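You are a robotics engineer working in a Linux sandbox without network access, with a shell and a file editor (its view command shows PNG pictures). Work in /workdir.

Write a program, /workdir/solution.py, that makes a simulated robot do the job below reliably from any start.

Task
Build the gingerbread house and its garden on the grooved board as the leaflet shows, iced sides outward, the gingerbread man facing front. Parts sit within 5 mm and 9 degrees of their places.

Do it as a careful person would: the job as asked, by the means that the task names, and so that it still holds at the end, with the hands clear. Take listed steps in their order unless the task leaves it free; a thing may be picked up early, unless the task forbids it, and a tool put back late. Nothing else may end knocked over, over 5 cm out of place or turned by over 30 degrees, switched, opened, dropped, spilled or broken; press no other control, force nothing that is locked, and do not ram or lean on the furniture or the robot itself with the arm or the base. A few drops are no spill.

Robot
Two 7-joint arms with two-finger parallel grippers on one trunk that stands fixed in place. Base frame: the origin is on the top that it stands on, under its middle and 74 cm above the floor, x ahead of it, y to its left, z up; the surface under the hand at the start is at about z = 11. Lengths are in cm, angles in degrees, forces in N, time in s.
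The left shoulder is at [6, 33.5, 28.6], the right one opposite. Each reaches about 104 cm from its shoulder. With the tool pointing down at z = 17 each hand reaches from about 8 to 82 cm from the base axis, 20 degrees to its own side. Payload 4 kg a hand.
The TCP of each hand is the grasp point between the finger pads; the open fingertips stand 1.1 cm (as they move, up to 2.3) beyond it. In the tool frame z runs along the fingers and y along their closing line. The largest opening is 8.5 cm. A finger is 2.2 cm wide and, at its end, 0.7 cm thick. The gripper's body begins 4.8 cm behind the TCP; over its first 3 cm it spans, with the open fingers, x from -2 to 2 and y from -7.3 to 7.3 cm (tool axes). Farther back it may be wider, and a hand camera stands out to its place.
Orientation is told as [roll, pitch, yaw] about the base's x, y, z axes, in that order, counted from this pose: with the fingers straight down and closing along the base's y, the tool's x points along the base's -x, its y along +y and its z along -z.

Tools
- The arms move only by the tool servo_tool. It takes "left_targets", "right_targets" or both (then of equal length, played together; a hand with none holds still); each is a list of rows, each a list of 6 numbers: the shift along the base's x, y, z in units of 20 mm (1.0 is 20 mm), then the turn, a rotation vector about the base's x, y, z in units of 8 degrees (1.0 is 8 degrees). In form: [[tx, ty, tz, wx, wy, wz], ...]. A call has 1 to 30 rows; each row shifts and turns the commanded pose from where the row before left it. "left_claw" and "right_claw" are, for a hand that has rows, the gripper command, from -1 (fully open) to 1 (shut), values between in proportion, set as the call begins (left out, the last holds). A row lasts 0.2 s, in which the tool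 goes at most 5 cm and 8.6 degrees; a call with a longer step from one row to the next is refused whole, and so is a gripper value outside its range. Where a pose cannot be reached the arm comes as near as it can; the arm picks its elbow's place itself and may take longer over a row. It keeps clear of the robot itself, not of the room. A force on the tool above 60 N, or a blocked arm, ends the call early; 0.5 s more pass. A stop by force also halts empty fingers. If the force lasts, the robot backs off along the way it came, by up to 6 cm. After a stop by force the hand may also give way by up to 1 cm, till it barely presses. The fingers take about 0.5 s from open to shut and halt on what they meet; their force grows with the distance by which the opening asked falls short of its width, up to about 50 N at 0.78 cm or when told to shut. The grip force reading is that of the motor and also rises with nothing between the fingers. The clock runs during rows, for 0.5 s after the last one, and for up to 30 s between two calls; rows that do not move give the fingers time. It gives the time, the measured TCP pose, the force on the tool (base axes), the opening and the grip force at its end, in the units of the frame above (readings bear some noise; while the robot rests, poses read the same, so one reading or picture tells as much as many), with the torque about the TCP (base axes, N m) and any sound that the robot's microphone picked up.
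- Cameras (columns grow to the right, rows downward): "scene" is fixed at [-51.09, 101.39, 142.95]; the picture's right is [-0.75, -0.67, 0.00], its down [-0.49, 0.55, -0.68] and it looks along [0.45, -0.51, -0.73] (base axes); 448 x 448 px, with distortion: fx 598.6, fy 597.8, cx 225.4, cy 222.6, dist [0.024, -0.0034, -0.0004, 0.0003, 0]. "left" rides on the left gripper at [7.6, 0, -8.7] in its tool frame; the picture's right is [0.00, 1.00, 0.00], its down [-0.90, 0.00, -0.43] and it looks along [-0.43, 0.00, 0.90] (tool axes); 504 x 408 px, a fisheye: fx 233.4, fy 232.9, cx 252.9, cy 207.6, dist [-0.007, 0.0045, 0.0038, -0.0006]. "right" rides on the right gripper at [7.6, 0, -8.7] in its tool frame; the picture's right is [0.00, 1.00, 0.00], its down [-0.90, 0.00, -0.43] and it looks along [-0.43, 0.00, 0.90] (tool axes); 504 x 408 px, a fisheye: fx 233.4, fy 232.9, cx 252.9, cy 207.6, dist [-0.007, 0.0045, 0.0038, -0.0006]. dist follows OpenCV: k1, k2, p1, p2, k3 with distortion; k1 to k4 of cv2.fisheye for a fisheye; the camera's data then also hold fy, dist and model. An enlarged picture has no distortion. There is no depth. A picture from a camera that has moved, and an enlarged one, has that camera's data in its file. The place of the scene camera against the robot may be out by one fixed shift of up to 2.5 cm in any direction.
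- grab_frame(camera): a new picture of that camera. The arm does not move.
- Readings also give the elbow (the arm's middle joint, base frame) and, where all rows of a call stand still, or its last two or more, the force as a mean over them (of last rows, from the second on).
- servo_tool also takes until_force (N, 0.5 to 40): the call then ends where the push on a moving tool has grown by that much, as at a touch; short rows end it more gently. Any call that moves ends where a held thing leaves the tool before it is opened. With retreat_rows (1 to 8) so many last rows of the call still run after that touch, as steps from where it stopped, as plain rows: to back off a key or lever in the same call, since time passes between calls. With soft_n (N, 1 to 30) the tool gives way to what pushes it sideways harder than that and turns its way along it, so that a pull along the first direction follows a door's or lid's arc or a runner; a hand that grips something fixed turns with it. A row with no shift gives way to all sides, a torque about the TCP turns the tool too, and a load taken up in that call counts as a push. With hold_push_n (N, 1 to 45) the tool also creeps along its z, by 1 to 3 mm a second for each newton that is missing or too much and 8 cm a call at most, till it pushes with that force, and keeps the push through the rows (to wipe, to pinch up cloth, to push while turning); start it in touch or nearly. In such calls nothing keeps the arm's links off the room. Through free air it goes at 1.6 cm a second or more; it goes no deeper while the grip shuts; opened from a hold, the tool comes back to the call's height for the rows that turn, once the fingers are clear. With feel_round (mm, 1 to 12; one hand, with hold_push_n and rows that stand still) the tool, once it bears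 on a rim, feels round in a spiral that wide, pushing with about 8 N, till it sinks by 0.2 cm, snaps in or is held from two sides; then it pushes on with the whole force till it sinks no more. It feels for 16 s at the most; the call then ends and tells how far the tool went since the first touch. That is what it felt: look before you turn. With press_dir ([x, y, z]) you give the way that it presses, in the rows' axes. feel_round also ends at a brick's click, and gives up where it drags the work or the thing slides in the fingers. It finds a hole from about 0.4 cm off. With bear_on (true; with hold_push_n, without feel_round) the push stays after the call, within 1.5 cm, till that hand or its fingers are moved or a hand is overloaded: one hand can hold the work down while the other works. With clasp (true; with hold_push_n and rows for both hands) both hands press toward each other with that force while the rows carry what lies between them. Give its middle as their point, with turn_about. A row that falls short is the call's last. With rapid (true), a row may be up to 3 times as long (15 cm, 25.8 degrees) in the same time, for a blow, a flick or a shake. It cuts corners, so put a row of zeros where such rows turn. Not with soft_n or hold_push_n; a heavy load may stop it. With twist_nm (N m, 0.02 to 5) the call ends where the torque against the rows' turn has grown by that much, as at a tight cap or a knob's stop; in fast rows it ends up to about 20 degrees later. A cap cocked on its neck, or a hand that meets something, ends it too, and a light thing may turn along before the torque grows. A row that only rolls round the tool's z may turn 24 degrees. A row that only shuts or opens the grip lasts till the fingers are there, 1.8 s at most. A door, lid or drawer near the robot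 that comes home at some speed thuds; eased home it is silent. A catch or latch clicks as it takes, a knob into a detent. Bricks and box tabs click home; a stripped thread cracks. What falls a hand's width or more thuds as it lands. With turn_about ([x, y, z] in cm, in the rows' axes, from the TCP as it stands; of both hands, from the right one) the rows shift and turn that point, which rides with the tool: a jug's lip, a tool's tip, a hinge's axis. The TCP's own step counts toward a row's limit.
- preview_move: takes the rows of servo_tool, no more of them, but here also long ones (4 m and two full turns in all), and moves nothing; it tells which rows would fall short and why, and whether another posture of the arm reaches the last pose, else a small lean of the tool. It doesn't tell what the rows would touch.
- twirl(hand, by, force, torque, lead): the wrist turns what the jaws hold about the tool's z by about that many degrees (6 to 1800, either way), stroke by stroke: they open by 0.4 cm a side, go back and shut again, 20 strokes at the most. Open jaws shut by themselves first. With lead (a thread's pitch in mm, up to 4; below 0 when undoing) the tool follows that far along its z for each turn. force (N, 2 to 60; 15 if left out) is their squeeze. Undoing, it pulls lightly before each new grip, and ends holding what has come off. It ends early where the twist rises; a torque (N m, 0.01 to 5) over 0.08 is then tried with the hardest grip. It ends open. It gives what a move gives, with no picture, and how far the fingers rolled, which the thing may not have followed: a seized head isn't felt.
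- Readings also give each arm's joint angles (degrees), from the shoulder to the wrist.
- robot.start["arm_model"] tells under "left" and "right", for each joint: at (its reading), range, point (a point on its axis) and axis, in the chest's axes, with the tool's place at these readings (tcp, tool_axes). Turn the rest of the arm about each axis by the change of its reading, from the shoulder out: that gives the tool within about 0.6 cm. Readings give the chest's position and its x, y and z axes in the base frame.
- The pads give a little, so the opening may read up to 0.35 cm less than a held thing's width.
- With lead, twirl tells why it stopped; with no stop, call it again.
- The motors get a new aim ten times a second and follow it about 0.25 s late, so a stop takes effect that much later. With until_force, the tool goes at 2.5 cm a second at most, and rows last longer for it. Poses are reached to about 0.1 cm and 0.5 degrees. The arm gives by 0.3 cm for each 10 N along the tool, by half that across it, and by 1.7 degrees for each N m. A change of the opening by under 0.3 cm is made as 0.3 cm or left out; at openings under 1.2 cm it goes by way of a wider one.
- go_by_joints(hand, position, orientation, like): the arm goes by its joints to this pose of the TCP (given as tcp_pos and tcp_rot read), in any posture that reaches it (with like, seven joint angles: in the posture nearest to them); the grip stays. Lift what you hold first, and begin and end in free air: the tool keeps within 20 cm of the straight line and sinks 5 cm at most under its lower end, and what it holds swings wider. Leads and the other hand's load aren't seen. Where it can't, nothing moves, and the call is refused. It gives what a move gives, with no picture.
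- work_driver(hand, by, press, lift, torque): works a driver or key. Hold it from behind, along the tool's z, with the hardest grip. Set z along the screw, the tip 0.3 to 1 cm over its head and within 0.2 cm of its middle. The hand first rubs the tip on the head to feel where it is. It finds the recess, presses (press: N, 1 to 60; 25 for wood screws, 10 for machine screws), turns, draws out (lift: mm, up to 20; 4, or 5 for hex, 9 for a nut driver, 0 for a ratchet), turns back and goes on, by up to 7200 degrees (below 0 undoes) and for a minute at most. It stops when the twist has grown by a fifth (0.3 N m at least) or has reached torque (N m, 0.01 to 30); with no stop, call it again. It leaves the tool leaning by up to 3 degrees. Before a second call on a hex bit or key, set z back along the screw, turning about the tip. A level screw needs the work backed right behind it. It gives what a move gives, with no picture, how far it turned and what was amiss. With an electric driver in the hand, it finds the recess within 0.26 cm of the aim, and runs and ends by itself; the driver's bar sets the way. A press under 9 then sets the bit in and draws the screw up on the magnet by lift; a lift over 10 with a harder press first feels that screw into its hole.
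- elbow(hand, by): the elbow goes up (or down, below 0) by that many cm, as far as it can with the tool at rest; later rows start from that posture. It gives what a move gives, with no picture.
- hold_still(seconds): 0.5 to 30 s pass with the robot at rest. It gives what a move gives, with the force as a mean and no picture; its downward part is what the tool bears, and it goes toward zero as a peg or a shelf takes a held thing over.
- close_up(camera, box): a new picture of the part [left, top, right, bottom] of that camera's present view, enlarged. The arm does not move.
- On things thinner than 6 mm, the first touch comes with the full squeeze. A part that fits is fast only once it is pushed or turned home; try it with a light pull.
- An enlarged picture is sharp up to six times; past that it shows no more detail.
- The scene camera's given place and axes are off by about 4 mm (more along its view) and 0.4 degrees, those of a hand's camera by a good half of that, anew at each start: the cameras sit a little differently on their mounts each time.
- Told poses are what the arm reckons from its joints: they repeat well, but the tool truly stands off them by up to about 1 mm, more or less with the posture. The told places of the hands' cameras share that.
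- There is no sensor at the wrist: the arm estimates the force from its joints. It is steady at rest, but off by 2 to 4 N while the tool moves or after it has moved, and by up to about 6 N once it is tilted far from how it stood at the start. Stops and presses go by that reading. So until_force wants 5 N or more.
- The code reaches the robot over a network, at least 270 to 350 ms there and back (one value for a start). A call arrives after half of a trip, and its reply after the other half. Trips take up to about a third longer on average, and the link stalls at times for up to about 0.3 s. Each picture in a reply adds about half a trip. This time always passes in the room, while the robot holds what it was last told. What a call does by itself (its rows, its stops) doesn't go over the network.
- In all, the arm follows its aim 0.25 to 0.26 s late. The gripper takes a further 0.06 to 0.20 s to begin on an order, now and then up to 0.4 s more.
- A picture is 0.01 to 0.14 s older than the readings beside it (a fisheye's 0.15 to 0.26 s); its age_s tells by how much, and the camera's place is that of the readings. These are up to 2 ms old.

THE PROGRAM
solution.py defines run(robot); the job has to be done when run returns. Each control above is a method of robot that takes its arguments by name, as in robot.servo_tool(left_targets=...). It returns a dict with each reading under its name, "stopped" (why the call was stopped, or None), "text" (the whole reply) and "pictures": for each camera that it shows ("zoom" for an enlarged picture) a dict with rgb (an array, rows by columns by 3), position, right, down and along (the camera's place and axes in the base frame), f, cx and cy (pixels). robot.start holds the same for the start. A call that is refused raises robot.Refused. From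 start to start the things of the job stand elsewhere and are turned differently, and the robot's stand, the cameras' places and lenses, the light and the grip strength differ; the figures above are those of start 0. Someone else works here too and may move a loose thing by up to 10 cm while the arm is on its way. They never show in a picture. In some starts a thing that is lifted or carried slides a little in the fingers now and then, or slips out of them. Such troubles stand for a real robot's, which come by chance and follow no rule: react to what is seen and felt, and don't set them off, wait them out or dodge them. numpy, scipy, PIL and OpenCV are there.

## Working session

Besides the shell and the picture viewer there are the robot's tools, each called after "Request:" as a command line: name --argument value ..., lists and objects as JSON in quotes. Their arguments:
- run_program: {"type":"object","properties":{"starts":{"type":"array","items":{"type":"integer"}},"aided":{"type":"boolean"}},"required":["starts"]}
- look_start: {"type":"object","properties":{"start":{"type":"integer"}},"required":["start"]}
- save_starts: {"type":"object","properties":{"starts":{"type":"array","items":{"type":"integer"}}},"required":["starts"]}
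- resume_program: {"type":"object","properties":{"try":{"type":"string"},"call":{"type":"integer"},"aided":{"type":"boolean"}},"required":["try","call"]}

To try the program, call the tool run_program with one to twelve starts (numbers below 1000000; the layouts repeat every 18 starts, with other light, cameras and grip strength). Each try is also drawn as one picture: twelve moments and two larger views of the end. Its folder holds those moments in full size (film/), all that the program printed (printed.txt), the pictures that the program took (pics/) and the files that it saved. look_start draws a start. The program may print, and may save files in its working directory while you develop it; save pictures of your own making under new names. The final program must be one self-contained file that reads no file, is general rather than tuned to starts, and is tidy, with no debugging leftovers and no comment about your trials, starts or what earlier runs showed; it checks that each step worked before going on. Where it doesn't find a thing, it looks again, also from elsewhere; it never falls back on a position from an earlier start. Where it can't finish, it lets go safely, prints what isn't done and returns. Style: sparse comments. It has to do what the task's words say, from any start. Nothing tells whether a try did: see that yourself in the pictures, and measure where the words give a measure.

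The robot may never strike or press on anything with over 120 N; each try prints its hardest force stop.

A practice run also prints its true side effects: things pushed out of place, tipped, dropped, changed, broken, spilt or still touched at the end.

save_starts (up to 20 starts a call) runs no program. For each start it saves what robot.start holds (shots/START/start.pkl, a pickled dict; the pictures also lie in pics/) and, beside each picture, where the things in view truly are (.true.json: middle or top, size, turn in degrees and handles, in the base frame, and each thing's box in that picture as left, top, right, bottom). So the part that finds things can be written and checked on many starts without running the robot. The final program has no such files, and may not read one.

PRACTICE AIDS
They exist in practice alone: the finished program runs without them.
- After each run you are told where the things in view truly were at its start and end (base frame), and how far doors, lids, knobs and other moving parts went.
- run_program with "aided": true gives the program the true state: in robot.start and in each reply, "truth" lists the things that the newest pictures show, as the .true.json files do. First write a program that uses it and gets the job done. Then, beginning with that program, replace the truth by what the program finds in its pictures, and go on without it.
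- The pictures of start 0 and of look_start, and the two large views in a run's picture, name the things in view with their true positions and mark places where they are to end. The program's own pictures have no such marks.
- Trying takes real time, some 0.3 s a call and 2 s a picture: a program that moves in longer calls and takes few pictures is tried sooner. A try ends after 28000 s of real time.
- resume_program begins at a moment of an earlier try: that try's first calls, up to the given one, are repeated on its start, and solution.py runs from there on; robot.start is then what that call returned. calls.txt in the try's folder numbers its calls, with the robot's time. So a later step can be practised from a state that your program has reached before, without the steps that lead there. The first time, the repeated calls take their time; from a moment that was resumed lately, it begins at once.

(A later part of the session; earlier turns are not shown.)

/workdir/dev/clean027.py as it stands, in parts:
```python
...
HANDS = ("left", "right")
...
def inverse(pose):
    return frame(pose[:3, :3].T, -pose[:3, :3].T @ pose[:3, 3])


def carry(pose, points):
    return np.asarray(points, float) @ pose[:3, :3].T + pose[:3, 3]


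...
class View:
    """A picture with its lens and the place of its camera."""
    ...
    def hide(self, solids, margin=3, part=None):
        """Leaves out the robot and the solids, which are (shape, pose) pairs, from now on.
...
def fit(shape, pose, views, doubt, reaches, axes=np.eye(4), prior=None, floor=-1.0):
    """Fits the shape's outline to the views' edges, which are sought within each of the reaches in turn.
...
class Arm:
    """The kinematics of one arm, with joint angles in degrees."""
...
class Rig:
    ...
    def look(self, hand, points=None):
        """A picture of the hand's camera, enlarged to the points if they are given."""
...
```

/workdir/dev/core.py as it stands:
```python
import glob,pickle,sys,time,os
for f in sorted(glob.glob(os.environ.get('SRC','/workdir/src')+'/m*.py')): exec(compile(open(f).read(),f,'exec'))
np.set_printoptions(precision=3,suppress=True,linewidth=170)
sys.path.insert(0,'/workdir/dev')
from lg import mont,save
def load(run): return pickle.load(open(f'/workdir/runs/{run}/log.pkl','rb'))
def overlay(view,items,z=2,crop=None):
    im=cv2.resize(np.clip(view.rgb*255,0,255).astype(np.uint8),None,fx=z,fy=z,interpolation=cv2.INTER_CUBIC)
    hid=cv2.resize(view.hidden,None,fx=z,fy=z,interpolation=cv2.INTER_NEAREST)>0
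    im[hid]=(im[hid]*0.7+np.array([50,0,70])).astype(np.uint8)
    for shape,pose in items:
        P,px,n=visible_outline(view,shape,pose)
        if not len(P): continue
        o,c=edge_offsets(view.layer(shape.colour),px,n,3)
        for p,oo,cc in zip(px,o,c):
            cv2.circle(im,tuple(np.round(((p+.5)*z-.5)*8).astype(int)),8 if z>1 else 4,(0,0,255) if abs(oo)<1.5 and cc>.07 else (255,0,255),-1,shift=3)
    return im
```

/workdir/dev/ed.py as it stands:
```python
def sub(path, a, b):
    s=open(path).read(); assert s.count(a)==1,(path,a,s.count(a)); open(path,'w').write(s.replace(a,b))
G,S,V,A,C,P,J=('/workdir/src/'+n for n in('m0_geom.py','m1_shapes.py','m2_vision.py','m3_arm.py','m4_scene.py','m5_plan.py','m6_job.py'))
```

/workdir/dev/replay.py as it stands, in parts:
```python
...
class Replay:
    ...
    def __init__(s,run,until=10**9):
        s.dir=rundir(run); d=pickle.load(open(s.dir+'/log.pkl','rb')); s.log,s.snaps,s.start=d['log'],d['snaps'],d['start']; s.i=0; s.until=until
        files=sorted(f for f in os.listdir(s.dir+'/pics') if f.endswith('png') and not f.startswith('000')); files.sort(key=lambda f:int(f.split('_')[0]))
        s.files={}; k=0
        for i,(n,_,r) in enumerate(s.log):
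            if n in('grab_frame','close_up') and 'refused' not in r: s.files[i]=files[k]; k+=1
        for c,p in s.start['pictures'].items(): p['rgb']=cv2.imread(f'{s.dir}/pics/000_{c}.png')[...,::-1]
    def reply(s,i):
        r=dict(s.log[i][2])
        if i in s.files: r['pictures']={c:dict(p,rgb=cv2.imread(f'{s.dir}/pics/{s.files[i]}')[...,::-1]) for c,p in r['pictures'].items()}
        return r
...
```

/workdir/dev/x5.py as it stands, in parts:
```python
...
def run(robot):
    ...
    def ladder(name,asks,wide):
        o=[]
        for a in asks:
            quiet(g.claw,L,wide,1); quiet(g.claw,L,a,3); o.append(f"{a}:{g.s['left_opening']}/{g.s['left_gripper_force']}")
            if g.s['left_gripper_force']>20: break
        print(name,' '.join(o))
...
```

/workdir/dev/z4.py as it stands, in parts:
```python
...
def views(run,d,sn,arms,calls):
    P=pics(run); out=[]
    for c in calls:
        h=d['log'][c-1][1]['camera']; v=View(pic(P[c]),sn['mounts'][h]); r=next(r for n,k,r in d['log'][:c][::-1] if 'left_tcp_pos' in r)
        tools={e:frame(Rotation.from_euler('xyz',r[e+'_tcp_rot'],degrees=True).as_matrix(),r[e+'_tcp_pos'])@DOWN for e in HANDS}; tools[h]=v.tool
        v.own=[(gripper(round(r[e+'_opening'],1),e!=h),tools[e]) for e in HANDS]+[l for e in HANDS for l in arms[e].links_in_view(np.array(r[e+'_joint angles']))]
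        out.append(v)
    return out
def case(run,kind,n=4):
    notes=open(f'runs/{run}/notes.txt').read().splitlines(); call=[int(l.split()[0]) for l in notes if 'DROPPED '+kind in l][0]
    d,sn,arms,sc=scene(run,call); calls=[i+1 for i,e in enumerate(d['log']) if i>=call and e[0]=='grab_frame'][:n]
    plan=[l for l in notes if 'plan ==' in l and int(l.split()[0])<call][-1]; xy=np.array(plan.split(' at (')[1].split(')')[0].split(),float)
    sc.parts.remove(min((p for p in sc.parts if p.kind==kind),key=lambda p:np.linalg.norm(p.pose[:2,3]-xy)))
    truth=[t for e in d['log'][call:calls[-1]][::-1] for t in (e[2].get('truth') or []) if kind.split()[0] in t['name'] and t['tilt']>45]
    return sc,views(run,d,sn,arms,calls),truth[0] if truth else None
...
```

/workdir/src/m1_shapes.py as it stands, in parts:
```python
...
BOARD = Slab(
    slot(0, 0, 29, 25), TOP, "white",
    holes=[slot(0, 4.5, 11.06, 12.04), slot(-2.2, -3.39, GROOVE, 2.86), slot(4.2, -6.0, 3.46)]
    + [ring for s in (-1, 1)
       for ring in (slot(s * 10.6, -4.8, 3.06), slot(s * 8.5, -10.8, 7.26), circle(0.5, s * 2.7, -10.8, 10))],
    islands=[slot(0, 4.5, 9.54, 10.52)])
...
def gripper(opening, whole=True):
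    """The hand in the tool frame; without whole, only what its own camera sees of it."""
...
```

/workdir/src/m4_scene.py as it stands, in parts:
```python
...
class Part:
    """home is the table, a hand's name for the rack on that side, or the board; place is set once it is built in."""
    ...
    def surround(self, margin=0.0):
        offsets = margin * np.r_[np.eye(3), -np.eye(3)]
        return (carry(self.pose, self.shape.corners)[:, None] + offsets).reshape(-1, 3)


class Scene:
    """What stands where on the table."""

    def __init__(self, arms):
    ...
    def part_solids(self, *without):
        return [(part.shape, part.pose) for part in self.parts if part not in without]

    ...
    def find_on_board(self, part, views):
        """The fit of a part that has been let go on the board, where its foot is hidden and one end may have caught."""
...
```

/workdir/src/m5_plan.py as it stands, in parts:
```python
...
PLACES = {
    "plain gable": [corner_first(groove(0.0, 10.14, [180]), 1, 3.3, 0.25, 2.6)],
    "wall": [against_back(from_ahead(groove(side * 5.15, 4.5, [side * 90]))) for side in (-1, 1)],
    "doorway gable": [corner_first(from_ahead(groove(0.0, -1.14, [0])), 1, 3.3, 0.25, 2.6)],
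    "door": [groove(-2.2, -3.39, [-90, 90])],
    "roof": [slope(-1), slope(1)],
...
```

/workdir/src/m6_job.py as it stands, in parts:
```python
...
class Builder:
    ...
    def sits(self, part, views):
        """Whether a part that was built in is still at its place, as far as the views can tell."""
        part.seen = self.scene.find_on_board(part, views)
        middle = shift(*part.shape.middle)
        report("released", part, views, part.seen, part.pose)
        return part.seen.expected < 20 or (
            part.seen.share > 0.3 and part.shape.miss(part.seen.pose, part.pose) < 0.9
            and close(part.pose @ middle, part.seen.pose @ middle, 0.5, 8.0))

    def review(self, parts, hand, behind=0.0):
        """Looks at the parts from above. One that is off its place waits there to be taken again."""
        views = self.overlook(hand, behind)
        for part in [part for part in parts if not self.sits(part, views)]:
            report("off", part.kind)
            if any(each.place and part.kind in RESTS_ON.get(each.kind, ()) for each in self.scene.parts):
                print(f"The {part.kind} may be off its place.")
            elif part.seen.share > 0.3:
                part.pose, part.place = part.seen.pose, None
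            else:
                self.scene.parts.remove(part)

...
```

```bash
cd /workdir; cat > dev/z10.py <<'E'
from replay import *
import re
from multiprocessing import Pool
def one(run):
    R=Replay(run); arms={h:Arm(h,R.start) for h in HANDS}; out=[]; pos=[]
    calls=sorted({int(m[1]) for l in open(R.dir+'/notes.txt') if (m:=re.match(r'(\d+) \d+s released (fence|post|man)',l))})
    for c in calls:
        sn=[s for s in R.snaps if s['call']<=c][-1]; nx=[s for s in R.snaps if s['call']>=c]; sn=nx[0] if nx else None
        if not sn: continue
        sc=Scene(arms); sc.board,sc.leaflet,sc.racks=sn['board'],sn['leaflet'],sn['racks']
        for k,p,h,i in sn['parts']:
            sc.parts.append(Part(k,p,h)); sc.parts[-1].place=None if i is None else PLACES[k][i]
        last=next(r for n,k,r in R.log[:c][::-1] if 'left_opening' in r); views={}
        for i in range(c-1,c-4,-1):
            if i in R.files and R.log[i][1]['camera'] not in views:
                h=R.log[i][1]['camera']; views[h]=View(next(iter(R.reply(i)['pictures'].values())),sn['mounts'][h])
        if len(views)<2: continue
        for h,v in views.items():
            v.own=[(gripper(round(float(last[g+'_opening']),1),g!=h),views[g].tool) for g in HANDS]
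            v.hide(sc.robot+sc.part_solids()); s=fit(BOARD,sc.board,[v],[.15]*3+[.25]*3,[.5,.3,.15])
            if s.found>25 and s.share>.5: v.pose=sc.board@inverse(s.pose)@v.pose
        for place in PLACES['post']:
            part=next((p for p in sc.parts if p.place is place),None); there=part is not None
            if not there: part=Part('post',sc.board@place.poses[0],'board'); part.place=place
            s=sc.find_on_board(part,list(views.values()))
            if s.expected>=20: (pos if there else out).append((round(s.share,2),s.found,s.expected,c))
    return run,sorted(out,reverse=True)[:4],len(out),'THERE',sorted(pos)[:2]
with Pool(2) as P:
    for r in P.imap(one,sys.argv[1:]): print(*r,flush=True)
E
timeout 570 python3 dev/z10.py $(ls runs | grep '^03[124]')
```

```text
031_start3026 [(0.0, 0, 85, 400), (0.0, 0, 85, 372), (0.0, 0, 75, 345), (0.0, 0, 71, 400)] 7 THERE [(0.53, 35, 66, 425)]
031_start94 [(0.0, 0, 83, 396), (0.0, 0, 83, 367), (0.0, 0, 74, 340), (0.0, 0, 73, 396)] 7 THERE [(0.58, 38, 65, 421)]
032_start0 [] 0 THERE []
032_start1 [] 0 THERE []
032_start6 [] 0 THERE []
032_start7 [] 0 THERE []
034_start0 [(0.0, 0, 85, 407), (0.0, 0, 84, 379), (0.0, 0, 71, 432), (0.0, 0, 71, 407)] 5 THERE [(0.35, 23, 66, 461), (0.37, 28, 76, 461)]
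034_start1 [(0.0, 0, 81, 448), (0.0, 0, 75, 348), (0.0, 0, 72, 448), (0.0, 0, 69, 528)] 6 THERE [(0.53, 40, 76, 520), (0.6, 50, 84, 528)]
034_start10 [(0.0, 0, 85, 305), (0.0, 0, 84, 335), (0.0, 0, 75, 275), (0.0, 0, 73, 390)] 8 THERE [(0.45, 37, 82, 390), (0.54, 38, 70, 382)]
034_start11 [(0.0, 0, 84, 407), (0.0, 0, 81, 365), (0.0, 0, 73, 407), (0.0, 0, 70, 365)] 5 THERE [(0.47, 34, 72, 460), (0.53, 43, 81, 460)]
034_start12 [(0.5, 33, 66, 520), (0.3, 21, 70, 523), (0.11, 9, 84, 406), (0.11, 8, 75, 377)] 9 THERE [(0.49, 42, 85, 523), (0.62, 38, 61, 469)]
034_start13 [(0.0, 0, 85, 523), (0.0, 0, 85, 453), (0.0, 0, 76, 399), (0.0, 0, 74, 523)] 7 THERE [(0.57, 38, 67, 547)]
034_start2 [(0.0, 0, 85, 388), (0.0, 0, 84, 416), (0.0, 0, 74, 361), (0.0, 0, 73, 416)] 7 THERE [(0.51, 35, 69, 466), (0.51, 39, 77, 469)]
034_start3 [(0.26, 7, 27, 492), (0.09, 7, 74, 492), (0.06, 3, 54, 576), (0.04, 3, 73, 484)] 10 THERE [(0.46, 11, 24, 484), (0.7, 35, 50, 576)]
034_start4 [(0.0, 0, 83, 398), (0.0, 0, 79, 370), (0.0, 0, 74, 339), (0.0, 0, 71, 370)] 7 THERE [(0.51, 35, 68, 452), (0.52, 38, 73, 448)]
034_start5 [(0.0, 0, 82, 401), (0.0, 0, 80, 429), (0.0, 0, 72, 401), (0.0, 0, 71, 453)] 5 THERE [(0.45, 36, 80, 482), (0.53, 36, 68, 479)]
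034_start8 [(0.0, 0, 84, 509), (0.0, 0, 74, 407), (0.0, 0, 73, 566), (0.0, 0, 70, 509)] 5 THERE [(0.36, 24, 67, 596), (0.47, 27, 58, 592)]
034_start9 [(0.0, 0, 85, 401), (0.0, 0, 83, 448), (0.0, 0, 74, 356), (0.0, 0, 70, 448)] 7 THERE [(0.39, 29, 74, 500), (0.48, 32, 67, 500)]
```

```bash
cd /workdir/dev; python3 - <<'E'
from ed import *
sub(C,'''        return (carry(self.pose, self.shape.corners)[:, None] + offsets).reshape(-1, 3)
''','''        return (carry(self.pose, self.shape.corners)[:, None] + offsets).reshape(-1, 3)

    def shows(self):
        """Whether it was seen on the board at the last look. A post's white stripes don't show there."""
        return self.seen.share > (0.15 if self.kind == "post" else 0.3)
''')
sub(J,"            part.seen.share > 0.3 and part.shape.miss","            part.shows() and part.shape.miss")
sub(J,"            elif part.seen.share > 0.3:","            elif part.shows():")
E
cd ..; python3 - <<'E'
import re,glob,collections
d=collections.defaultdict(list)
for f in sorted(glob.glob('runs/0[23]*/notes.txt')):
    if f[5:8]<'026': continue
    kind=None
    for l in open(f):
        m=re.match(r'(\d+) \d+s plan == ([a-z ]+?) (left|right)',l)
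        if m: kind=m[2]
        m=re.match(r'(\d+) \d+s (inspect|sighted|hover) (\d+)/(\d+)',l)
        if m and int(m[4])>=15: d[m[2],kind].append((round(int(m[3])/int(m[4]),2),m[3]+'/'+m[4],f[5:16].replace('start',''),m[1]))
for k,v in sorted(d.items()): print(k,len(v),*[f'{a} {b} {c}:{e};' for a,b,c,e in sorted(v)[:4]])
E
```

```text
('hover', 'chimney') 12 0.6 15/25 034_11:203; 0.6 9/15 026_57:214; 0.65 15/23 026_65:215; 0.67 10/15 034_8/:217;
('hover', 'door') 28 0.71 42/59 026_85:174; 0.74 39/53 033_2/:70; 0.74 42/57 031_30:141; 0.74 46/62 026_89:144;
('hover', 'doorway gable') 52 0.48 70/145 026_82:113; 0.61 106/174 034_2/:110; 0.61 93/153 026_65:110; 0.64 137/214 034_10:108;
('hover', 'fence') 59 0.76 32/42 026_79:429; 0.78 25/32 034_12:363; 0.79 57/72 026_85:424; 0.8 49/61 034_2/:402;
('hover', 'lower tree') 58 0.7 68/97 034_12:262; 0.71 67/95 026_89:237; 0.71 68/96 026_82:232; 0.71 72/102 033_0/:111;
('hover', 'man') 24 0.54 43/80 026_79:397; 0.57 36/63 026_59:327; 0.57 39/69 026_85:367; 0.57 47/82 026_86:377;
('hover', 'plain gable') 27 0.64 149/233 026_86:29; 0.68 161/236 026_69:28; 0.71 157/222 034_10:28; 0.72 149/207 031_30:28;
('hover', 'post') 58 0.07 4/56 034_3/:557; 0.16 8/49 034_12:438; 0.37 17/46 034_12:458; 0.37 21/57 026_85:452;
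('hover', 'roof') 50 0.32 78/242 031_30:189; 0.52 125/241 026_82:184; 0.58 138/237 026_57:184; 0.59 158/268 026_63:166;
('hover', 'upper tree') 55 0.44 51/116 034_10:240; 0.51 67/131 033_0/:260; 0.52 75/143 033_9/:207; 0.55 80/145 034_9/:315;
('hover', 'wall') 102 0.61 89/145 034_12:55; 0.64 104/163 031_30:55; 0.64 92/144 034_0/:55; 0.66 85/128 034_12:58;
('inspect', 'chimney') 25 0.54 42/78 034_0/:214; 0.59 46/78 026_63:212; 0.6 45/75 026_69:220; 0.61 55/90 026_59:206;
('inspect', 'door') 35 0.63 39/62 026_78:142; 0.64 43/67 033_0/:52; 0.71 45/63 026_86:149; 0.72 49/68 033_9/:48;
('inspect', 'doorway gable') 26 0.78 207/266 026_85:139; 0.78 211/271 026_86:116; 0.79 195/246 026_65:107; 0.79 228/289 034_5/:107;
('inspect', 'fence') 70 0.61 56/92 033_2/:210; 0.63 68/108 034_10:316; 0.64 59/92 033_11:413; 0.7 72/103 034_13:411;
('inspect', 'lower tree') 63 0.67 83/124 033_9/:145; 0.72 102/141 033_11:146; 0.77 89/115 034_10:159; 0.77 92/120 033_11:160;
('inspect', 'man') 33 0.48 50/104 033_11:320; 0.59 39/66 034_10:261; 0.59 63/107 032_7/:25; 0.61 42/69 026_59:324;
('inspect', 'plain gable') 28 0.67 144/216 034_12:25; 0.74 181/243 034_10:25; 0.75 175/233 034_2/:25; 0.77 187/242 026_62:25;
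('inspect', 'post') 62 0.66 37/56 026_57:437; 0.71 41/58 026_86:486; 0.73 37/51 026_86:511; 0.75 41/55 026_85:449;
('inspect', 'roof') 50 0.59 170/287 026_62:162; 0.61 178/292 031_30:186; 0.61 189/312 026_59:182; 0.62 168/273 026_85:197;
('inspect', 'upper tree') 61 0.62 89/143 034_8/:328; 0.67 85/126 033_0/:243; 0.68 99/145 034_10:237; 0.7 95/135 034_8/:353;
('inspect', 'wall') 51 0.56 114/204 026_69:52; 0.6 107/179 034_12:52; 0.63 127/202 034_0/:52; 0.66 134/203 026_85:84;
('sighted', 'chimney') 4 0.0 0/45 034_9/:194; 0.86 49/57 026_79:217; 0.97 39/40 026_79:219; 0.98 47/48 026_78:200;
('sighted', 'door') 44 0.0 0/22 034_12:545; 0.0 0/23 034_12:543; 0.0 0/39 034_12:530; 0.0 0/39 034_12:532;
('sighted', 'doorway gable') 26 0.96 157/163 034_12:101; 0.96 164/170 026_69:103; 0.97 153/157 026_59:101; 0.98 155/158 026_85:133;
('sighted', 'fence') 77 0.34 19/56 034_8/:459; 0.52 27/52 034_1/:398; 0.63 48/76 026_85:413; 0.66 50/76 034_10:309;
('sighted', 'lower tree') 68 0.7 45/64 034_12:228; 0.79 117/148 033_9/:153; 0.79 55/70 033_0/:84; 0.82 59/72 033_9/:80;
('sighted', 'man') 40 0.0 0/37 032_7/:30; 0.23 12/53 033_0/:315; 0.24 14/58 033_0/:317; 0.43 16/37 032_7/:18;
('sighted', 'plain gable') 29 0.82 90/110 026_85:47; 0.96 165/171 026_85:49; 0.97 164/169 031_94:18; 0.97 165/170 034_0/:18;
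('sighted', 'post') 13 0.0 0/36 033_2/:285; 0.0 0/39 033_11:493; 0.0 0/40 033_0/:474; 0.0 0/40 033_2/:287;
('sighted', 'roof') 10 0.65 108/166 034_13:156; 0.68 123/182 034_1/:174; 0.68 123/182 034_3/:172; 0.68 123/182 034_5/:155;
('sighted', 'upper tree') 66 0.59 33/56 033_0/:193; 0.68 47/69 034_12:277; 0.7 48/69 026_57:297; 0.72 63/88 033_9/:197;
('sighted', 'wall') 52 0.47 33/70 026_69:75; 0.55 59/108 026_85:105; 0.55 71/130 026_89:46; 0.57 60/106 034_3/:73;
```

```bash
cd /workdir; awk '$1>=478 && $1<=580' runs/034_start3/notes.txt | grep -v "steer\|register" | cut -c1-200 | grep -v "released \(plain\|wall\|door\|roof\|chim\|lower\|upper\|man\)" | head -70; echo; awk '$1>=424 && $1<=470' runs/034_start12/notes.txt | grep -v "register" | cut -c1-200
```

```text
479 823s probe 6/18 (-0.42 -0.31 -0.21)(-2.5 2.3 0.2) sd(0.23 0.08 0.25) T candy pos(0.23 0.36 0.14) y-32 t1 g1.69/4.7 RISE -0.22 dF 0.0
484 829s released post 11/24 (-0.15 -0.39 -0.12)(-2.1 1.0 -0.0) sd(0.19 0.10 0.21) T candy pos(0.01 0.40 0.17) y-30 t0
492 848s released fence 52/57 (-0.15 0.03 -0.10)(1.3 1.6 0.6) sd(0.07 0.08 0.12) T biscuit f(-0.04 0.06 0.10) y-0 t0
492 848s released fence 75/92 (0.08 0.02 -0.14)(0.1 -0.8 1.0) sd(0.05 0.05 0.07) T biscuit f(0.01 0.07 0.14) y-1 t0
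492 848s released post 8/28 (0.02 0.06 -0.02)(-0.3 0.5 0.0) sd(0.15 0.14 0.23) T candy pos(0.05 0.02 0.07) y-30 t0
492 848s off post
497 860s plan == post left g(-0.0 -1.9 5.7) z(0.00 0.82 -0.57) at (21 16) to (-51.7 6.1) j(22 10 1 82 -0 88 -21)
499 866s fallen post 1 views 22/34 at (22.9 14.8 2.2) z(0.01 -1.00 0.08) T candy pos(0.16 -0.20 1.31) y92 t0 red (0.06)
499 866s again (-1.44 0.10 1.32)(0.0 2.1 -0.2) T candy pos(0.16 -0.20 1.31) y92 t0
499 866s trouble it has been moved
504 877s plan == post left g(-0.0 -2.0 5.3) z(0.00 0.91 -0.42) at (23 15) to (-51.7 6.1) j(21 10 -0 82 -0 88 -21)
506 882s fallen post 1 views 16/38 at (22.8 14.5 2.3) z(-0.00 -1.00 0.08) T candy pos(-0.14 -0.10 1.31) y92 t0 red (0.07)
506 882s sighted 7/34
506 882s again (0.00 0.00 0.00)(0.0 0.0 0.0) T candy pos(0.16 -0.20 1.31) y92 t0
508 885s fallen post 1 views 12/33 at (21.4 14.4 2.3) z(0.32 -0.94 0.08) T candy pos(-0.04 0.31 1.31) y73 t0 red (0.34)
508 885s sighted 1/24
508 885s trouble it is gone
512 891s look_for post 1
515 898s look_for post 1
518 905s look_for post 1
521 908s look_for post 1
524 913s look_for post 1
527 918s look_for post 1
530 923s look_for post 1
533 927s look_for post 1
537 937s look_for post 1
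541 946s look_for post 1
541 946s plan == post right g(0.0 0.0 6.6) z(-0.00 -0.00 -1.00) at (22 9) to (2.7 -10.8) j(42 1 -16 105 16 77 77)
543 953s again (0.22 2.56 0.00)(0.0 0.0 -0.0) T candy pos(-0.23 0.34 0.65) y-88 t0
543 953s trouble it has been moved
543 953s plan == post right g(0.0 0.0 6.6) z(-0.00 -0.00 -1.00) at (22 11) to (2.7 -10.8) j(61 25 -11 94 5 62 -13)
545 956s again (0.11 -0.09 0.00)(0.0 0.0 -0.0) T candy pos(-0.32 0.24 0.65) y-88 t0
547 958s near (-0.01 -0.16 0.00)(0.0 0.0 -0.0) T candy pos(-0.49 0.25 0.65) y-88 t0
549 962s grip 1.64 4.5N F(-0.4 -0.5 0.8) 
554 968s inspect 42/49 (0.01 0.44 0.55)(0.9 -0.1 -0.0) sd(0.03 0.07 0.03) T candy pos(0.10 0.07 0.05) y-88 t1 g1.64/4.6
557 974s hover 4/56 (-0.01 0.02 -0.03)(-0.0 -0.0 -0.0) sd(0.09 0.06 0.09) T candy pos(0.83 -0.29 0.43) y-87 t19 g1.64/4.4 L3
558 977s trouble it has shifted in the fingers
562 982s inspect 31/38 (0.02 -1.39 1.03)(-18.0 -0.2 0.0) sd(0.04 0.07 0.03) T candy pos(0.09 0.08 0.07) y-87 t18 g1.64/4.5
565 989s hover 17/32 (-0.02 -0.03 -0.01)(-0.0 0.0 -0.0) sd(0.05 0.04 0.10) T candy pos(0.01 0.10 0.01) y-87 t18 g1.64/3.8 L22
571 998s probe 22/39 (-0.06 -0.22 -0.21)(-1.8 0.5 -0.0) sd(0.06 0.06 0.09) T candy pos(0.02 0.20 0.27) y-87 t1 g1.64/3.9 RISE -0.21 dF 0.0
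576 1004s released post 35/50 (0.03 -0.10 -0.18)(-0.3 0.0 0.1) sd(0.03 0.07 0.07) T candy pos(-0.03 0.07 0.23) y-86 t0
579 1010s look_for post 1

424 724s fallen post 4 views 48/87 at (31.5 -45.6 0.4) z(0.74 0.66 0.08) T candy pos(-0.07 0.29 0.01) y2 t85 red (0.01 -0.05 -0.02 0.03)
424 724s look_for post 0
424 724s plan == post left g(0.0 -0.0 6.6) z(-0.00 0.00 -1.00) at (44 42) to (-2.7 -10.8) j(-11 -8 -0 120 -34 80 -66)
426 733s again (-0.01 0.09 0.00)(0.0 0.0 0.0) T candy pos(-0.08 0.17 0.05) y-58 t0
428 735s near (-0.08 0.00 0.00)(0.0 0.0 0.0) T candy pos(-0.07 0.26 0.05) y-58 t0
430 739s grip 1.65 4.5N F(-0.1 -2.5 0.5) 
435 745s inspect 47/53 (0.16 0.03 -0.03)(0.3 -0.2 -0.0) sd(0.06 0.07 0.03) T candy pos(-0.04 -0.03 0.05) y-58 t0 g1.65/4.1
438 750s hover 8/49 (-0.15 -0.03 0.10)(0.0 -0.0 0.0) sd(0.08 0.06 0.08) T candy pos(-0.19 -0.16 -0.05) y-58 t7 g1.65/4.1 L24
439 753s steer (0.02 0.11 0.04)(0.2 -0.1 -0.2) F(1.1 -1.7 -1.1) 
440 754s steer (0.13 0.01 0.26)(0.1 -0.0 -0.2) F(2.2 -2.3 4.6) 
440 754s miss (0.0, 0.0)
441 756s steer (-0.01 0.04 -0.00)(0.1 0.2 -0.3) F(0.9 -1.5 -0.6) 
442 757s steer (-0.02 0.07 -0.02)(0.1 0.3 -0.3) F(1.1 -1.8 0.0) 
443 759s steer (0.04 -0.07 0.18)(-0.2 -0.1 0.1) F(0.6 -1.7 5.2) 
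443 759s miss (0.0, 0.0)
444 760s steer (-0.03 -0.01 -0.06)(-0.2 -0.1 0.1) F(0.9 -1.7 0.0) 
445 761s steer (-0.03 0.01 -0.10)(-0.2 -0.0 0.1) F(1.2 -1.4 1.0) 
446 763s steer (0.03 0.00 0.18)(-0.2 -0.1 0.1) F(0.7 -1.1 4.8) 
446 763s miss (0.0, 0.16)
447 764s steer (-0.01 -0.02 -0.07)(-0.2 -0.0 0.1) F(0.3 -1.5 -0.1) 
448 766s steer (-0.03 0.03 -0.05)(-0.2 -0.0 0.1) F(0.1 -0.5 1.0) 
449 767s steer (0.06 -0.01 0.12)(-0.2 -0.1 -0.0) F(1.0 -1.5 4.5) 
449 767s miss (0.0, -0.16)
450 769s steer (-0.06 0.03 -0.11)(0.3 0.2 0.1) F(1.1 -1.5 -0.1) 
451 770s trouble it does not go in
455 775s inspect 39/45 (-0.61 0.01 0.38)(0.1 6.5 -0.0) sd(0.09 0.07 0.03) T candy pos(-0.06 0.01 -0.00) y-61 t9 g1.65/4.2
458 781s hover 17/46 (-0.05 -0.01 -0.01)(-0.0 -0.0 -0.0) sd(0.06 0.03 0.07) T candy pos(-0.03 -0.00 -0.04) y-60 t4 g1.65/4.4 L19
459 783s steer (-0.03 0.04 -0.03)(0.1 0.4 0.2) F(0.5 -1.0 -0.7) 
460 785s steer (0.02 -0.01 0.00)(-0.1 -0.1 -0.2) F(0.7 -1.6 -1.0) 
461 786s steer (0.02 0.01 0.00)(-0.1 -0.1 -0.2) F(1.1 -2.1 -0.8) 
462 787s steer (0.03 0.01 -0.05)(-0.1 -0.1 -0.2) F(0.8 -1.8 0.1) 
464 787s probe 14/46 (0.00 0.01 -0.09)(0.1 -0.3 -0.0) sd(0.11 0.07 0.15) T candy pos(-0.04 -0.01 0.03) y-61 t2 g1.65/4.5 RISE -0.09 dF 0.0
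465 789s steer (0.02 -0.01 0.08)(-0.1 -0.1 -0.2) F(0.3 -1.7 2.1) 
469 792s released post 37/63 (-0.12 0.04 -0.19)(-0.0 -0.1 0.1) sd(0.08 0.03 0.09) T candy pos(-0.00 0.03 0.24) y-61 t0
```

```bash
cd /workdir; python3 dev/clean.py; sed -n 1,465p solution.py
```

```text
unused def run
unused import numpy
unused arg outline eye
unused arg destinations hand
1836 lines; longest 120
"""Builds the gingerbread house and its garden. Lengths are in cm, poses are 4x4 matrices."""
import itertools
from collections import Counter, namedtuple
from contextlib import suppress
from functools import cache, cached_property

import cv2
import numpy as np
from scipy.optimize import least_squares
from scipy.spatial.transform import Rotation

HANDS = ("left", "right")
OTHER = {"left": "right", "right": "left"}
SIDE = {"left": 1.0, "right": -1.0}


class Trouble(Exception):
    """A step did not work."""


class Impasse(Trouble):
    """Trying the step again would not help."""


# ---------------------------------------------------------------- geometry

def rodrigues(vector):
    return cv2.Rodrigues(np.asarray(vector, float))[0]


def rotvec(matrix):
    sine = np.array([matrix[2, 1] - matrix[1, 2], matrix[0, 2] - matrix[2, 0], matrix[1, 0] - matrix[0, 1]]) / 2
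    size, cosine = np.linalg.norm(sine), (np.trace(matrix[:3, :3]) - 1) / 2
    if cosine < -0.99:
        return Rotation.from_matrix(matrix[:3, :3]).as_rotvec()
    return sine * np.arctan2(size, cosine) / max(size, 1e-15)


def frame(rotation, position):
    pose = np.eye(4)
    pose[:3, :3], pose[:3, 3] = rotation, position
    return pose


def shift(x=0.0, y=0.0, z=0.0):
    return frame(np.eye(3), (x, y, z))


def turn(axis, degrees):
    return frame(rodrigues(np.eye(3)["xyz".index(axis)] * np.radians(degrees)), 0.0)


def nudge(six):
    return frame(rodrigues(six[3:]), six[:3])


def inverse(pose):
    return frame(pose[:3, :3].T, -pose[:3, :3].T @ pose[:3, 3])


def carry(pose, points):
    return np.asarray(points, float) @ pose[:3, :3].T + pose[:3, 3]


def difference(a, b):
    """Shift and turn from pose a to pose b, in a's axes."""
    step = inverse(a) @ b
    return np.r_[step[:3, 3], rotvec(step)]


def stride(a, b):
    """Shift and turn from pose a to pose b, in the base's axes."""
    return np.r_[b[:3, 3] - a[:3, 3], rotvec(b[:3, :3] @ a[:3, :3].T)]


def close(a, b, distance, degrees=2.0):
    step = stride(a, b)
    return np.linalg.norm(step[:3]) < distance and np.degrees(np.linalg.norm(step[3:])) < degrees


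def blend(a, b, fraction):
    step = stride(a, b) * fraction
    return frame(rodrigues(step[3:]) @ a[:3, :3], a[:3, 3] + step[:3])


def lifted(pose, z):
    return shift(z=max(0.0, z - pose[2, 3])) @ pose


def unit(vectors):
    return vectors / (np.linalg.norm(vectors, axis=-1, keepdims=True) + 1e-12)


def heading(pose):
    return np.degrees(np.arctan2(pose[1, 0], pose[0, 0]))


def level(pose, z=0.0):
    return shift(pose[0, 3], pose[1, 3], z) @ turn("z", heading(pose))


def rectangle(x0, x1, y0, y1):
    return [(x0, y0), (x1, y0), (x1, y1), (x0, y1)]


def circle(radius, x=0.0, y=0.0, corners=20):
    angles = np.arange(corners) * 2 * np.pi / corners
    return np.c_[x + radius * np.cos(angles), y + radius * np.sin(angles)]


def mirrored(half):
    return list(half) + [(-x, y) for x, y in reversed(half) if x]


def spread(a, b, spacing, inset=0.0):
    length = np.linalg.norm(b - a)
    inset = min(inset, 0.45 * length)
    count = max(1, round((length - 2 * inset) / spacing))
    along = inset + (np.arange(count) + 0.5) / count * (length - 2 * inset)
    return a + along[:, None] * (b - a) / length


# ---------------------------------------------------------------- shapes

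FLAT, UPRIGHT, SIDEWAYS = np.eye(4), turn("x", 90), turn("z", 90) @ turn("x", 90)


def prism(ring, low, high, place):
    """The two ends, the side normals and the axis of a prism."""
    ring = np.array(ring, float)
    if cv2.contourArea(np.float32(ring), True) < 0:
        ring = ring[::-1]
    lower, upper = (carry(place, np.c_[ring, np.full(len(ring), z)]) for z in (low, high))
    return lower, upper, unit(np.cross(np.roll(lower, -1, 0) - lower, place[:3, 2])), place[:3, 2]


def edges(prisms):
    for lower, upper, sides, axis in prisms:
        for i in range(len(lower)):
            yield lower[i - 1], lower[i], sides[i - 1], -axis
            yield upper[i - 1], upper[i], sides[i - 1], axis
            if np.cross(sides[i - 1], sides[i]) @ axis > 0:
                yield lower[i], upper[i], sides[i - 1], sides[i]


def faces(prisms):
    """Polygons that cover the prisms, with sides short enough to bend in a fisheye."""
    for lower, upper, _, _ in prisms:
        for ring in (lower, upper, *np.stack([lower, np.roll(lower, -1, 0), np.roll(upper, -1, 0), upper], 1)):
            yield np.concatenate([np.linspace(a, b, 1 + int(np.linalg.norm(b - a) / 2.5), endpoint=False)
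                                  for a, b in zip(ring, np.roll(ring, -1, 0))])


class Shape:
    """A solid made of prisms, each given as (ring, low, high, placement). The first one has the colour."""

    def __init__(self, parts, colour=None):
        self.parts, self.colour = parts, colour
        self.prisms = [prism(*part) for part in parts]
        self.corners = np.concatenate([np.r_[lower, upper] for lower, upper, _, _ in self.prisms])
        self.middle = (self.corners.min(0) + self.corners.max(0)) / 2
        self.radius = np.linalg.norm(self.corners - self.middle, axis=1).max()
        self.marks = self.corners

    def miss(self, a, b):
        """How far the solid's points are apart at most between two poses."""
        return np.linalg.norm(carry(a, self.marks) - carry(b, self.marks), axis=1).max()

    @cached_property
    def faces(self):
        return list(faces(self.prisms))

    @property
    def cover(self):
        """The faces that can hide its own outline."""
        return self.faces

    @cached_property
    def cloud(self):
        points = np.concatenate([self.corners] + [spread(a, b, 0.7) for a, b, _, _ in edges(self.prisms)])
        return points[np.unique(np.round(points / 0.25), axis=0, return_index=True)[1]]

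    @cached_property
    def planes(self):
        hulls = [prism(cv2.convexHull(np.float32(ring))[:, 0], *rest) for ring, *rest in self.parts]
        normals = [np.r_[sides, [-axis, axis]] for _, _, sides, axis in hulls]
        anchors = np.concatenate([np.r_[lower, lower[:1], upper[:1]] for lower, upper, _, _ in hulls])
        starts = np.cumsum([0] + [len(n) for n in normals[:-1]])
        normals = np.concatenate(normals)
        return normals.T, (normals * anchors).sum(1), starts

    def gap(self, points, most=2.0):
        """A lower bound of the points' distance from the convex hulls of the prisms."""
        normals, offsets, starts = self.planes
        near = points[((points > self.corners.min(0) - most) & (points < self.corners.max(0) + most)).all(1)]
        return np.maximum.reduceat(near @ normals - offsets, starts, axis=1).min(initial=most)

    @cached_property
    def samples(self):
        return np.array([np.r_[p, unit(b - a), first, second] for a, b, first, second in edges(self.prisms[:1])
                         for p in spread(a, b, 0.25, 0.15)])

    def outline(self, eye):
        """Points, directions and outward normals of the edges that are in silhouette from eye."""
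        points, along, first, second = np.split(self.samples, 4, axis=1)
        sight = eye - points
        keep = ((first * sight).sum(1) > 0) != ((second * sight).sum(1) > 0)
        return points[keep], along[keep], (first + second)[keep]


class Slab(Shape):
    """A flat block, known by the rims of its top and of the holes in it."""
    cover = ()

    def __init__(self, ring, height, colour, holes=(), islands=()):
        super().__init__([(ring, 0.0, height, FLAT)], colour)
        rims = []
        for rings, sign, spacing in (([ring], 1, 0.4), (islands, 1, 0.35), (holes, -1, 0.3)):
            for _, top, sides, _ in (prism(each, 0.0, height, FLAT) for each in rings):
                for a, b, side in zip(top, np.roll(top, -1, 0), sides):
                    rims += [np.r_[p, unit(b - a), sign * side] for p in spread(a, b, spacing, 0.2)]
        self.rims = np.array(rims)

    def outline(self, eye):
        return np.split(self.rims, 3, axis=1)


class Post(Shape):
    """A stick with red bands and a red head, which is given as (radius, height) pairs."""

    def __init__(self, stem, bands, head):
        widest = max(head)[0]
        super().__init__([(circle(0.9 * widest, corners=10), head[1][1], head[-2][1], FLAT),
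                          (circle(stem, corners=8), 0.0, head[-1][1], FLAT)], "red")
        self.stem, self.bands, self.marks = stem, bands, np.outer([0.0, head[-1][1]], [0.0, 0.0, 1.0])
        self.head = np.concatenate([np.c_[circle(r, corners=36), np.full(36, z)] for r, z in head])

    @cached_property
    def cover(self):
        return list(faces(self.prisms[:1]))

    def outline(self, eye):
        up, sight = np.array([0.0, 0.0, 1.0]), unit(eye - self.head.mean(0))
        side = unit(np.cross(up, sight))
        near = np.cross(side, up)
        rows = [np.r_[self.head[np.argmax(self.head @ outward)], np.cross(outward, sight), outward]
                for outward in circle(1.0) @ [side, np.cross(sight, side)]]
        for (low, high), sign in itertools.product(self.bands, (-1, 1)):
            rows += [np.r_[sign * self.stem * side + z * up, up, sign * side] for z in np.linspace(low, high, 5)[1:4]]
            rows.append(np.r_[self.stem * near + (high if sign > 0 else low) * up, side, sign * up])
        return np.split(np.array(rows), 3, axis=1)


THICK, GROOVE, TOP, SEAT = 0.7, 0.76, 1.8, 0.6
WIDEST, TIP = 8.5, 2.35


def plate(half_outline):
    """x runs along a plate and z up from its foot; its iced side looks toward -y."""
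    return Shape([(mirrored(half_outline), -THICK / 2, THICK / 2, UPRIGHT)], "biscuit")


def slot(x, y, length, width=GROOVE):
    return rectangle(x - length / 2, x + length / 2, y - width / 2, y + width / 2)


def box(x0, x1, y0, y1, z0, z1):
    return rectangle(x0, x1, y0, y1), z0, z1, FLAT


def rod(radius, low, high):
    return circle(radius, corners=12), low, high, FLAT


BOARD = Slab(
    slot(0, 0, 29, 25), TOP, "white",
    holes=[slot(0, 4.5, 11.06, 12.04), slot(-2.2, -3.39, GROOVE, 2.86), slot(4.2, -6.0, 3.46)]
    + [ring for s in (-1, 1)
       for ring in (slot(s * 10.6, -4.8, 3.06), slot(s * 8.5, -10.8, 7.26), circle(0.5, s * 2.7, -10.8, 10))],
    islands=[slot(0, 4.5, 9.54, 10.52)])
RACK = Shape([box(-9.95, 9.95, -17.45, 2.45, 0.0, 1.6)], "biscuit")
LEAFLET = Shape([([(0.0, 0.0), (18.5, 0.0), (18.5, 26.8), (17.6, 26.8)], -21.2, 21.2, SIDEWAYS)])
MAST = Shape([rod(5.1, 0.0, 6.0), box(-10.0, 7.5, -3.2, 3.2, 6.0, 13.0), rod(2.5, 13.0, 60.0)])
COLUMN = Shape([rod(5.5, 0.0, 6.0), rod(5.25, 6.0, 19.0), rod(5.7, 19.0, 22.5), rod(7.2, 22.5, 34.0)])
SURROUNDINGS = Shape([box(-40.0, 40.0, -72.0, -62.0, 0.0, 70.0)])
UPPER_ARM = Shape([rod(5.5, 0.0, 42.0)])

TIERS = [(3.1, 0.0), (1.68, 2.37), (2.49, 2.37), (1.27, 4.57), (1.9, 4.57)]
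EAVES = [(5.5, 0.0), (5.5, 5.07), (7.03, 6.05), (7.75, 6.93), (7.32, 7.35), (6.85, 6.82), (0.0, 12.55)]
SHAPES = {
    "wall": plate([(5.25, 0.0), (5.25, 7.42)]),
    "plain gable": plate(EAVES),
    "doorway gable": plate([(0.0, 5.48), (0.68, 5.48), (1.38, 4.74), (1.38, 0.0)] + EAVES),
    "door": plate([(1.4, 0.0), (1.4, 4.45), (0.7, 5.3)]),
    "lower tree": plate([(1.5, 0.0), (1.5, 1.3)] + [(x, z + 1.3) for x, z in TIERS]
                        + [(0.75, 7.8), (0.39, 7.6), (0.39, 4.87)]),
    "upper tree": plate([(0.39, 3.53), (0.39, 0.33), (0.62, 0.0)] + TIERS + [(0.0, 8.05)]),
    "fence": plate([(3.6, 0.0), (3.6, 3.3), (2.88, 4.2), (2.16, 3.3), (1.44, 4.2), (0.72, 3.3), (0.0, 4.2)]),
    "man": plate([(1.7, 0.0), (1.7, 1.25), (1.05, 3.8), (2.0, 3.9), (2.3, 4.4), (2.0, 4.9), (0.6, 5.2),
                  (1.0, 5.7), (1.0, 6.45), (0.5, 7.0)]),
    "roof": Shape([box(-4.17, 4.17, -7.45, 7.45, 0.0, 0.65), rod(1.05, 0.65, 2.3)], "biscuit"),
    "chimney": Shape([(mirrored([(0.0, 1.4), (1.7, 0.0), (1.9, 0.0), (1.9, 4.05)]), -1.3, 1.3, UPRIGHT),
                      box(-2.0, 2.0, -1.4, 1.4, 4.05, 4.5)], "biscuit"),
    "post": Post(0.45, [(1.4, 1.8), (2.2, 2.6), (3.0, 3.4)],
                 [(0.5, 4.0), (0.75, 4.4), (0.84, 4.8), (0.84, 5.4), (0.75, 5.8), (0.55, 6.15), (0.25, 6.3)]),
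}
EDGE_ON = {"door": Shape([(mirrored([(1.1, 1.7), (1.1, 4.3), (0.55, 4.95)]), -0.47, 0.47, UPRIGHT)], "red")}
TOPS = {
    "rack": Slab(slot(0, -7.5, 19.9, 19.9), 1.6, "biscuit"),
    "leaflet": Slab(slot(0, 8.5, 42.0, 17.0), 0.2, "red"),
    "roof": Slab(slot(0, 0, 8.35, 14.9), 0.65, "biscuit"),
    "chimney": Slab(slot(0, 0, 4.0, 2.8), 4.5, "white"),
    "post": Slab(circle(0.85, corners=12), 5.2, "red"),
}
BUTTONS = [(0.0, -0.4, 3.4), (0.0, -0.4, 4.3)]


def lies(pose):
    return pose[2, 2] < 0.5


@cache
def laid(kind, floor):
    """The outline of a part that lies face up on a floor, and the part's pose in that outline's frame."""
    shape = SHAPES[kind]
    ring, half, tilt = shape.parts[0][0], shape.corners[:, 1].max(), -90.0
    if kind == "roof":
        return Slab(ring, floor + THICK, shape.colour), shift(z=floor)
    if kind == "post":
        ring, half, tilt = mirrored([(0.45, 1.4), (0.45, 4.0), (0.84, 4.8), (0.84, 5.4), (0.55, 6.15)]), 0.45, -85.6
    return (Slab(np.subtract(ring, (0.0, shape.middle[2])), floor + 2 * half, shape.colour),
            shift(0.0, -shape.middle[2], floor + half) @ turn("x", tilt))


def drawn_back(opening):
    """How far the fingertips are drawn back from where they are when shut."""
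    return 1.2 * (opening / WIDEST) ** 2.7


@cache
def gripper(opening, whole=True):
    """The hand in the tool frame; without whole, only what its own camera sees of it."""
    half, back = opening / 2, drawn_back(opening)
    parts = [(mirrored([(1.6, -5.0), (4.3, -8.3), (4.3, -10.0)]), -1.85, 1.85, SIDEWAYS)]
    for side in (-1, 1):
        knuckle = [(half + 0.2, 1.45), (half + 1.5, 1.45), (half + 3.3, 2.1), (half + 3.7, 2.7), (half + 0.2, 3.3)]
        links = [(half + 3.7, 2.7 + back), (6.5 + 0.25 * half, 6.4 + 0.65 * half),
                 (6.2 + 0.2 * half, 7.3 + 0.6 * half), (3.0, 6.0 + 0.6 * half), (half + 0.2, 3.3 + back)]
        for ring, lift, width in ((rectangle(half, half + 0.7, -TIP, 1.5), back, 1.1),
                                  (rectangle(half, half + 1.4, -1.7, 2.0), back, 0.8),
                                  (knuckle, back, 1.45), (links, 0.0, 1.85)):
            parts.append(([(side * y, -h - lift) for y, h in ring], -width, width, SIDEWAYS))
    if whole:
        parts += [rod(4.1, -31.0, -10.0), box(3.5, 9.9, -1.5, 1.5, -12.5, -8.4),
                  box(-5.7, -3.0, -1.6, 1.6, -12.5, -8.3), box(3.0, 8.2, -4.6, 4.6, -18.0, -13.2)]
    return Shape(parts)


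def clearance(shape, pose, others):
    """The least gap between a shape and others, which are (shape, pose) pairs; 2 cm counts as free."""
    least, middle = 2.0, carry(pose, shape.middle)
    for other, place in others:
        if np.linalg.norm(carry(place, other.middle) - middle) < shape.radius + other.radius + least:
            relative = inverse(pose) @ place
            least = min(least, shape.gap(carry(relative, other.cloud)),
                        other.gap(carry(inverse(relative), shape.cloud)))
    return least


# ---------------------------------------------------------------- vision

MOUNT = shift(7.57, 0.0, -8.73) @ turn("y", -25.49) @ turn("z", 90)

COLOURS = {
    "white": lambda r, g, b: np.minimum(np.minimum(r, g), b),
    "biscuit": lambda r, g, b: (2 * r - g - b) / (r + g + b + 0.12),
    "red": lambda r, g, b: (r - 2 * g + b) / (r + g + b + 0.12),
}


class View:
    """A picture with its lens and the place of its camera."""

    def __init__(self, picture, mount=MOUNT):
        axes = np.transpose([picture[key] for key in ("right", "down", "along")])
        self.tool = frame(Rotation.from_matrix(axes).as_matrix(), picture["position"]) @ inverse(MOUNT)
        self.pose = self.tool @ mount
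        self.rgb = np.float32(picture["rgb"]) / 255
        self.size = np.array(self.rgb.shape[1::-1])
        self.focal = np.array([picture["f"], picture.get("fy", picture["f"])])
        self.centre = np.array([picture["cx"], picture["cy"]]) - 0.5
        self.fisheye = picture["dist"] if picture.get("model") == "fisheye" else None
        self.rim = np.full(self.rgb.shape[:2], self.fisheye is not None, np.uint8)
        cv2.circle(self.rim, self.centre.astype(int).tolist(), self.size[0] // 2 - 8, 0, -1)
        self.hidden, self.own, self.layers = self.rim, [], {}

    def project(self, points):
        local = (points - self.pose[:3, 3]) @ self.pose[:3, :3]
        if self.fisheye is None:
            return local[..., :2] / np.maximum(local[..., 2:], 0.5) * self.focal + self.centre
        radius = np.linalg.norm(local[..., :2], axis=-1, keepdims=True) + 1e-9
        angle = np.arctan2(radius, local[..., 2:])
        bent = angle * np.polyval([*self.fisheye[::-1], 1.0], np.minimum(angle, 1.3) ** 2)
        return local[..., :2] / radius * bent * self.focal + self.centre

    def scale(self, points):
        """Pixels to the centimetre at the points."""
        return self.focal[0] / np.linalg.norm(points - self.pose[:3, 3], axis=-1)

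    def layer(self, colour):
        if colour not in self.layers:
            self.layers[colour] = COLOURS[colour](*cv2.split(cv2.GaussianBlur(self.rgb, (0, 0), 0.8)))
        return self.layers[colour]

    def paint(self, polygons, pose, depth=np.inf):
        mask = np.zeros_like(self.rim)
        points = carry(pose, np.concatenate(polygons))
        sight = points - self.pose[:3, 3]
        ahead = (sight @ self.pose[:3, 2] > 1.0) & (np.linalg.norm(sight, axis=1) < depth)
        pixels = np.round(np.clip(self.project(points), -4000, 4000) * 8).astype(np.int32)
        ends = np.cumsum([len(polygon) for polygon in polygons])
        for first, last in zip([0, *ends], ends):
            if ahead[first:last].any():
                cv2.fillPoly(mask, [pixels[first:last][ahead[first:last]]], 1, shift=3)
        return mask

    def hide(self, solids, margin=3, part=None):
        """Leaves out the robot and the solids, which are (shape, pose) pairs, from now on.

        What lies behind the part stays in, unless it has the part's colour.
        """
        mask = self.rim.copy()
        for shape, pose in [*self.own, *solids]:
            depth = np.inf
            if part and shape.colour != part.shape.colour:
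                depth = np.linalg.norm(carry(part.pose, part.shape.corners) - self.pose[:3, 3], axis=1).max() + 0.5
            mask |= self.paint(shape.faces, pose, depth)
        self.hidden = cv2.dilate(mask, np.ones((2 * margin + 1, 2 * margin + 1), np.uint8))
        return self

    def free(self, pixels):
        x, y = np.round(np.clip(pixels, 0, self.size - 1)).astype(int).T
        return ((pixels > 3) & (pixels < self.size - 4)).all(-1) & (self.hidden[y, x] == 0).T


def sample(image, pixels):
    pixels = np.float32(pixels)
    return cv2.remap(image, pixels[..., 0], pixels[..., 1], cv2.INTER_LINEAR, borderMode=cv2.BORDER_REPLICATE)


def visible_outline(view, shape, pose, floor=-1.0):
    """Outline points above the floor, in the shape's frame, that the view can show, with pixels and normals."""
    points, along, outward = shape.outline(carry(inverse(pose), view.pose[:3, 3]))
    pixels = view.project(carry(pose, points))
    tangent = unit(view.project(carry(pose, points + 0.01 * along)) - pixels)
    normal = np.c_[-tangent[:, 1], tangent[:, 0]]
    normal *= np.sign(((view.project(carry(pose, points + 0.01 * outward)) - pixels) * normal).sum(1))[:, None]
    keep = view.free(pixels) & (points[:, 2] > floor)
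    if keep.any() and shape.cover:
        keep &= sample(view.paint(shape.cover, pose), (pixels + 2.5 * normal)[None])[0] == 0
    return points[keep], pixels[keep], normal[keep]


def edge_offsets(image, pixels, normal, reach):
    """How far along each normal the image falls most steeply, and by how much."""
```

```bash
cd /workdir; cp solution.py dev/clean035.py; cp -r src dev/old035; df -h /workdir | tail -1
```

```text
/dev/vda        252G  5.1G   77G   7% /
```

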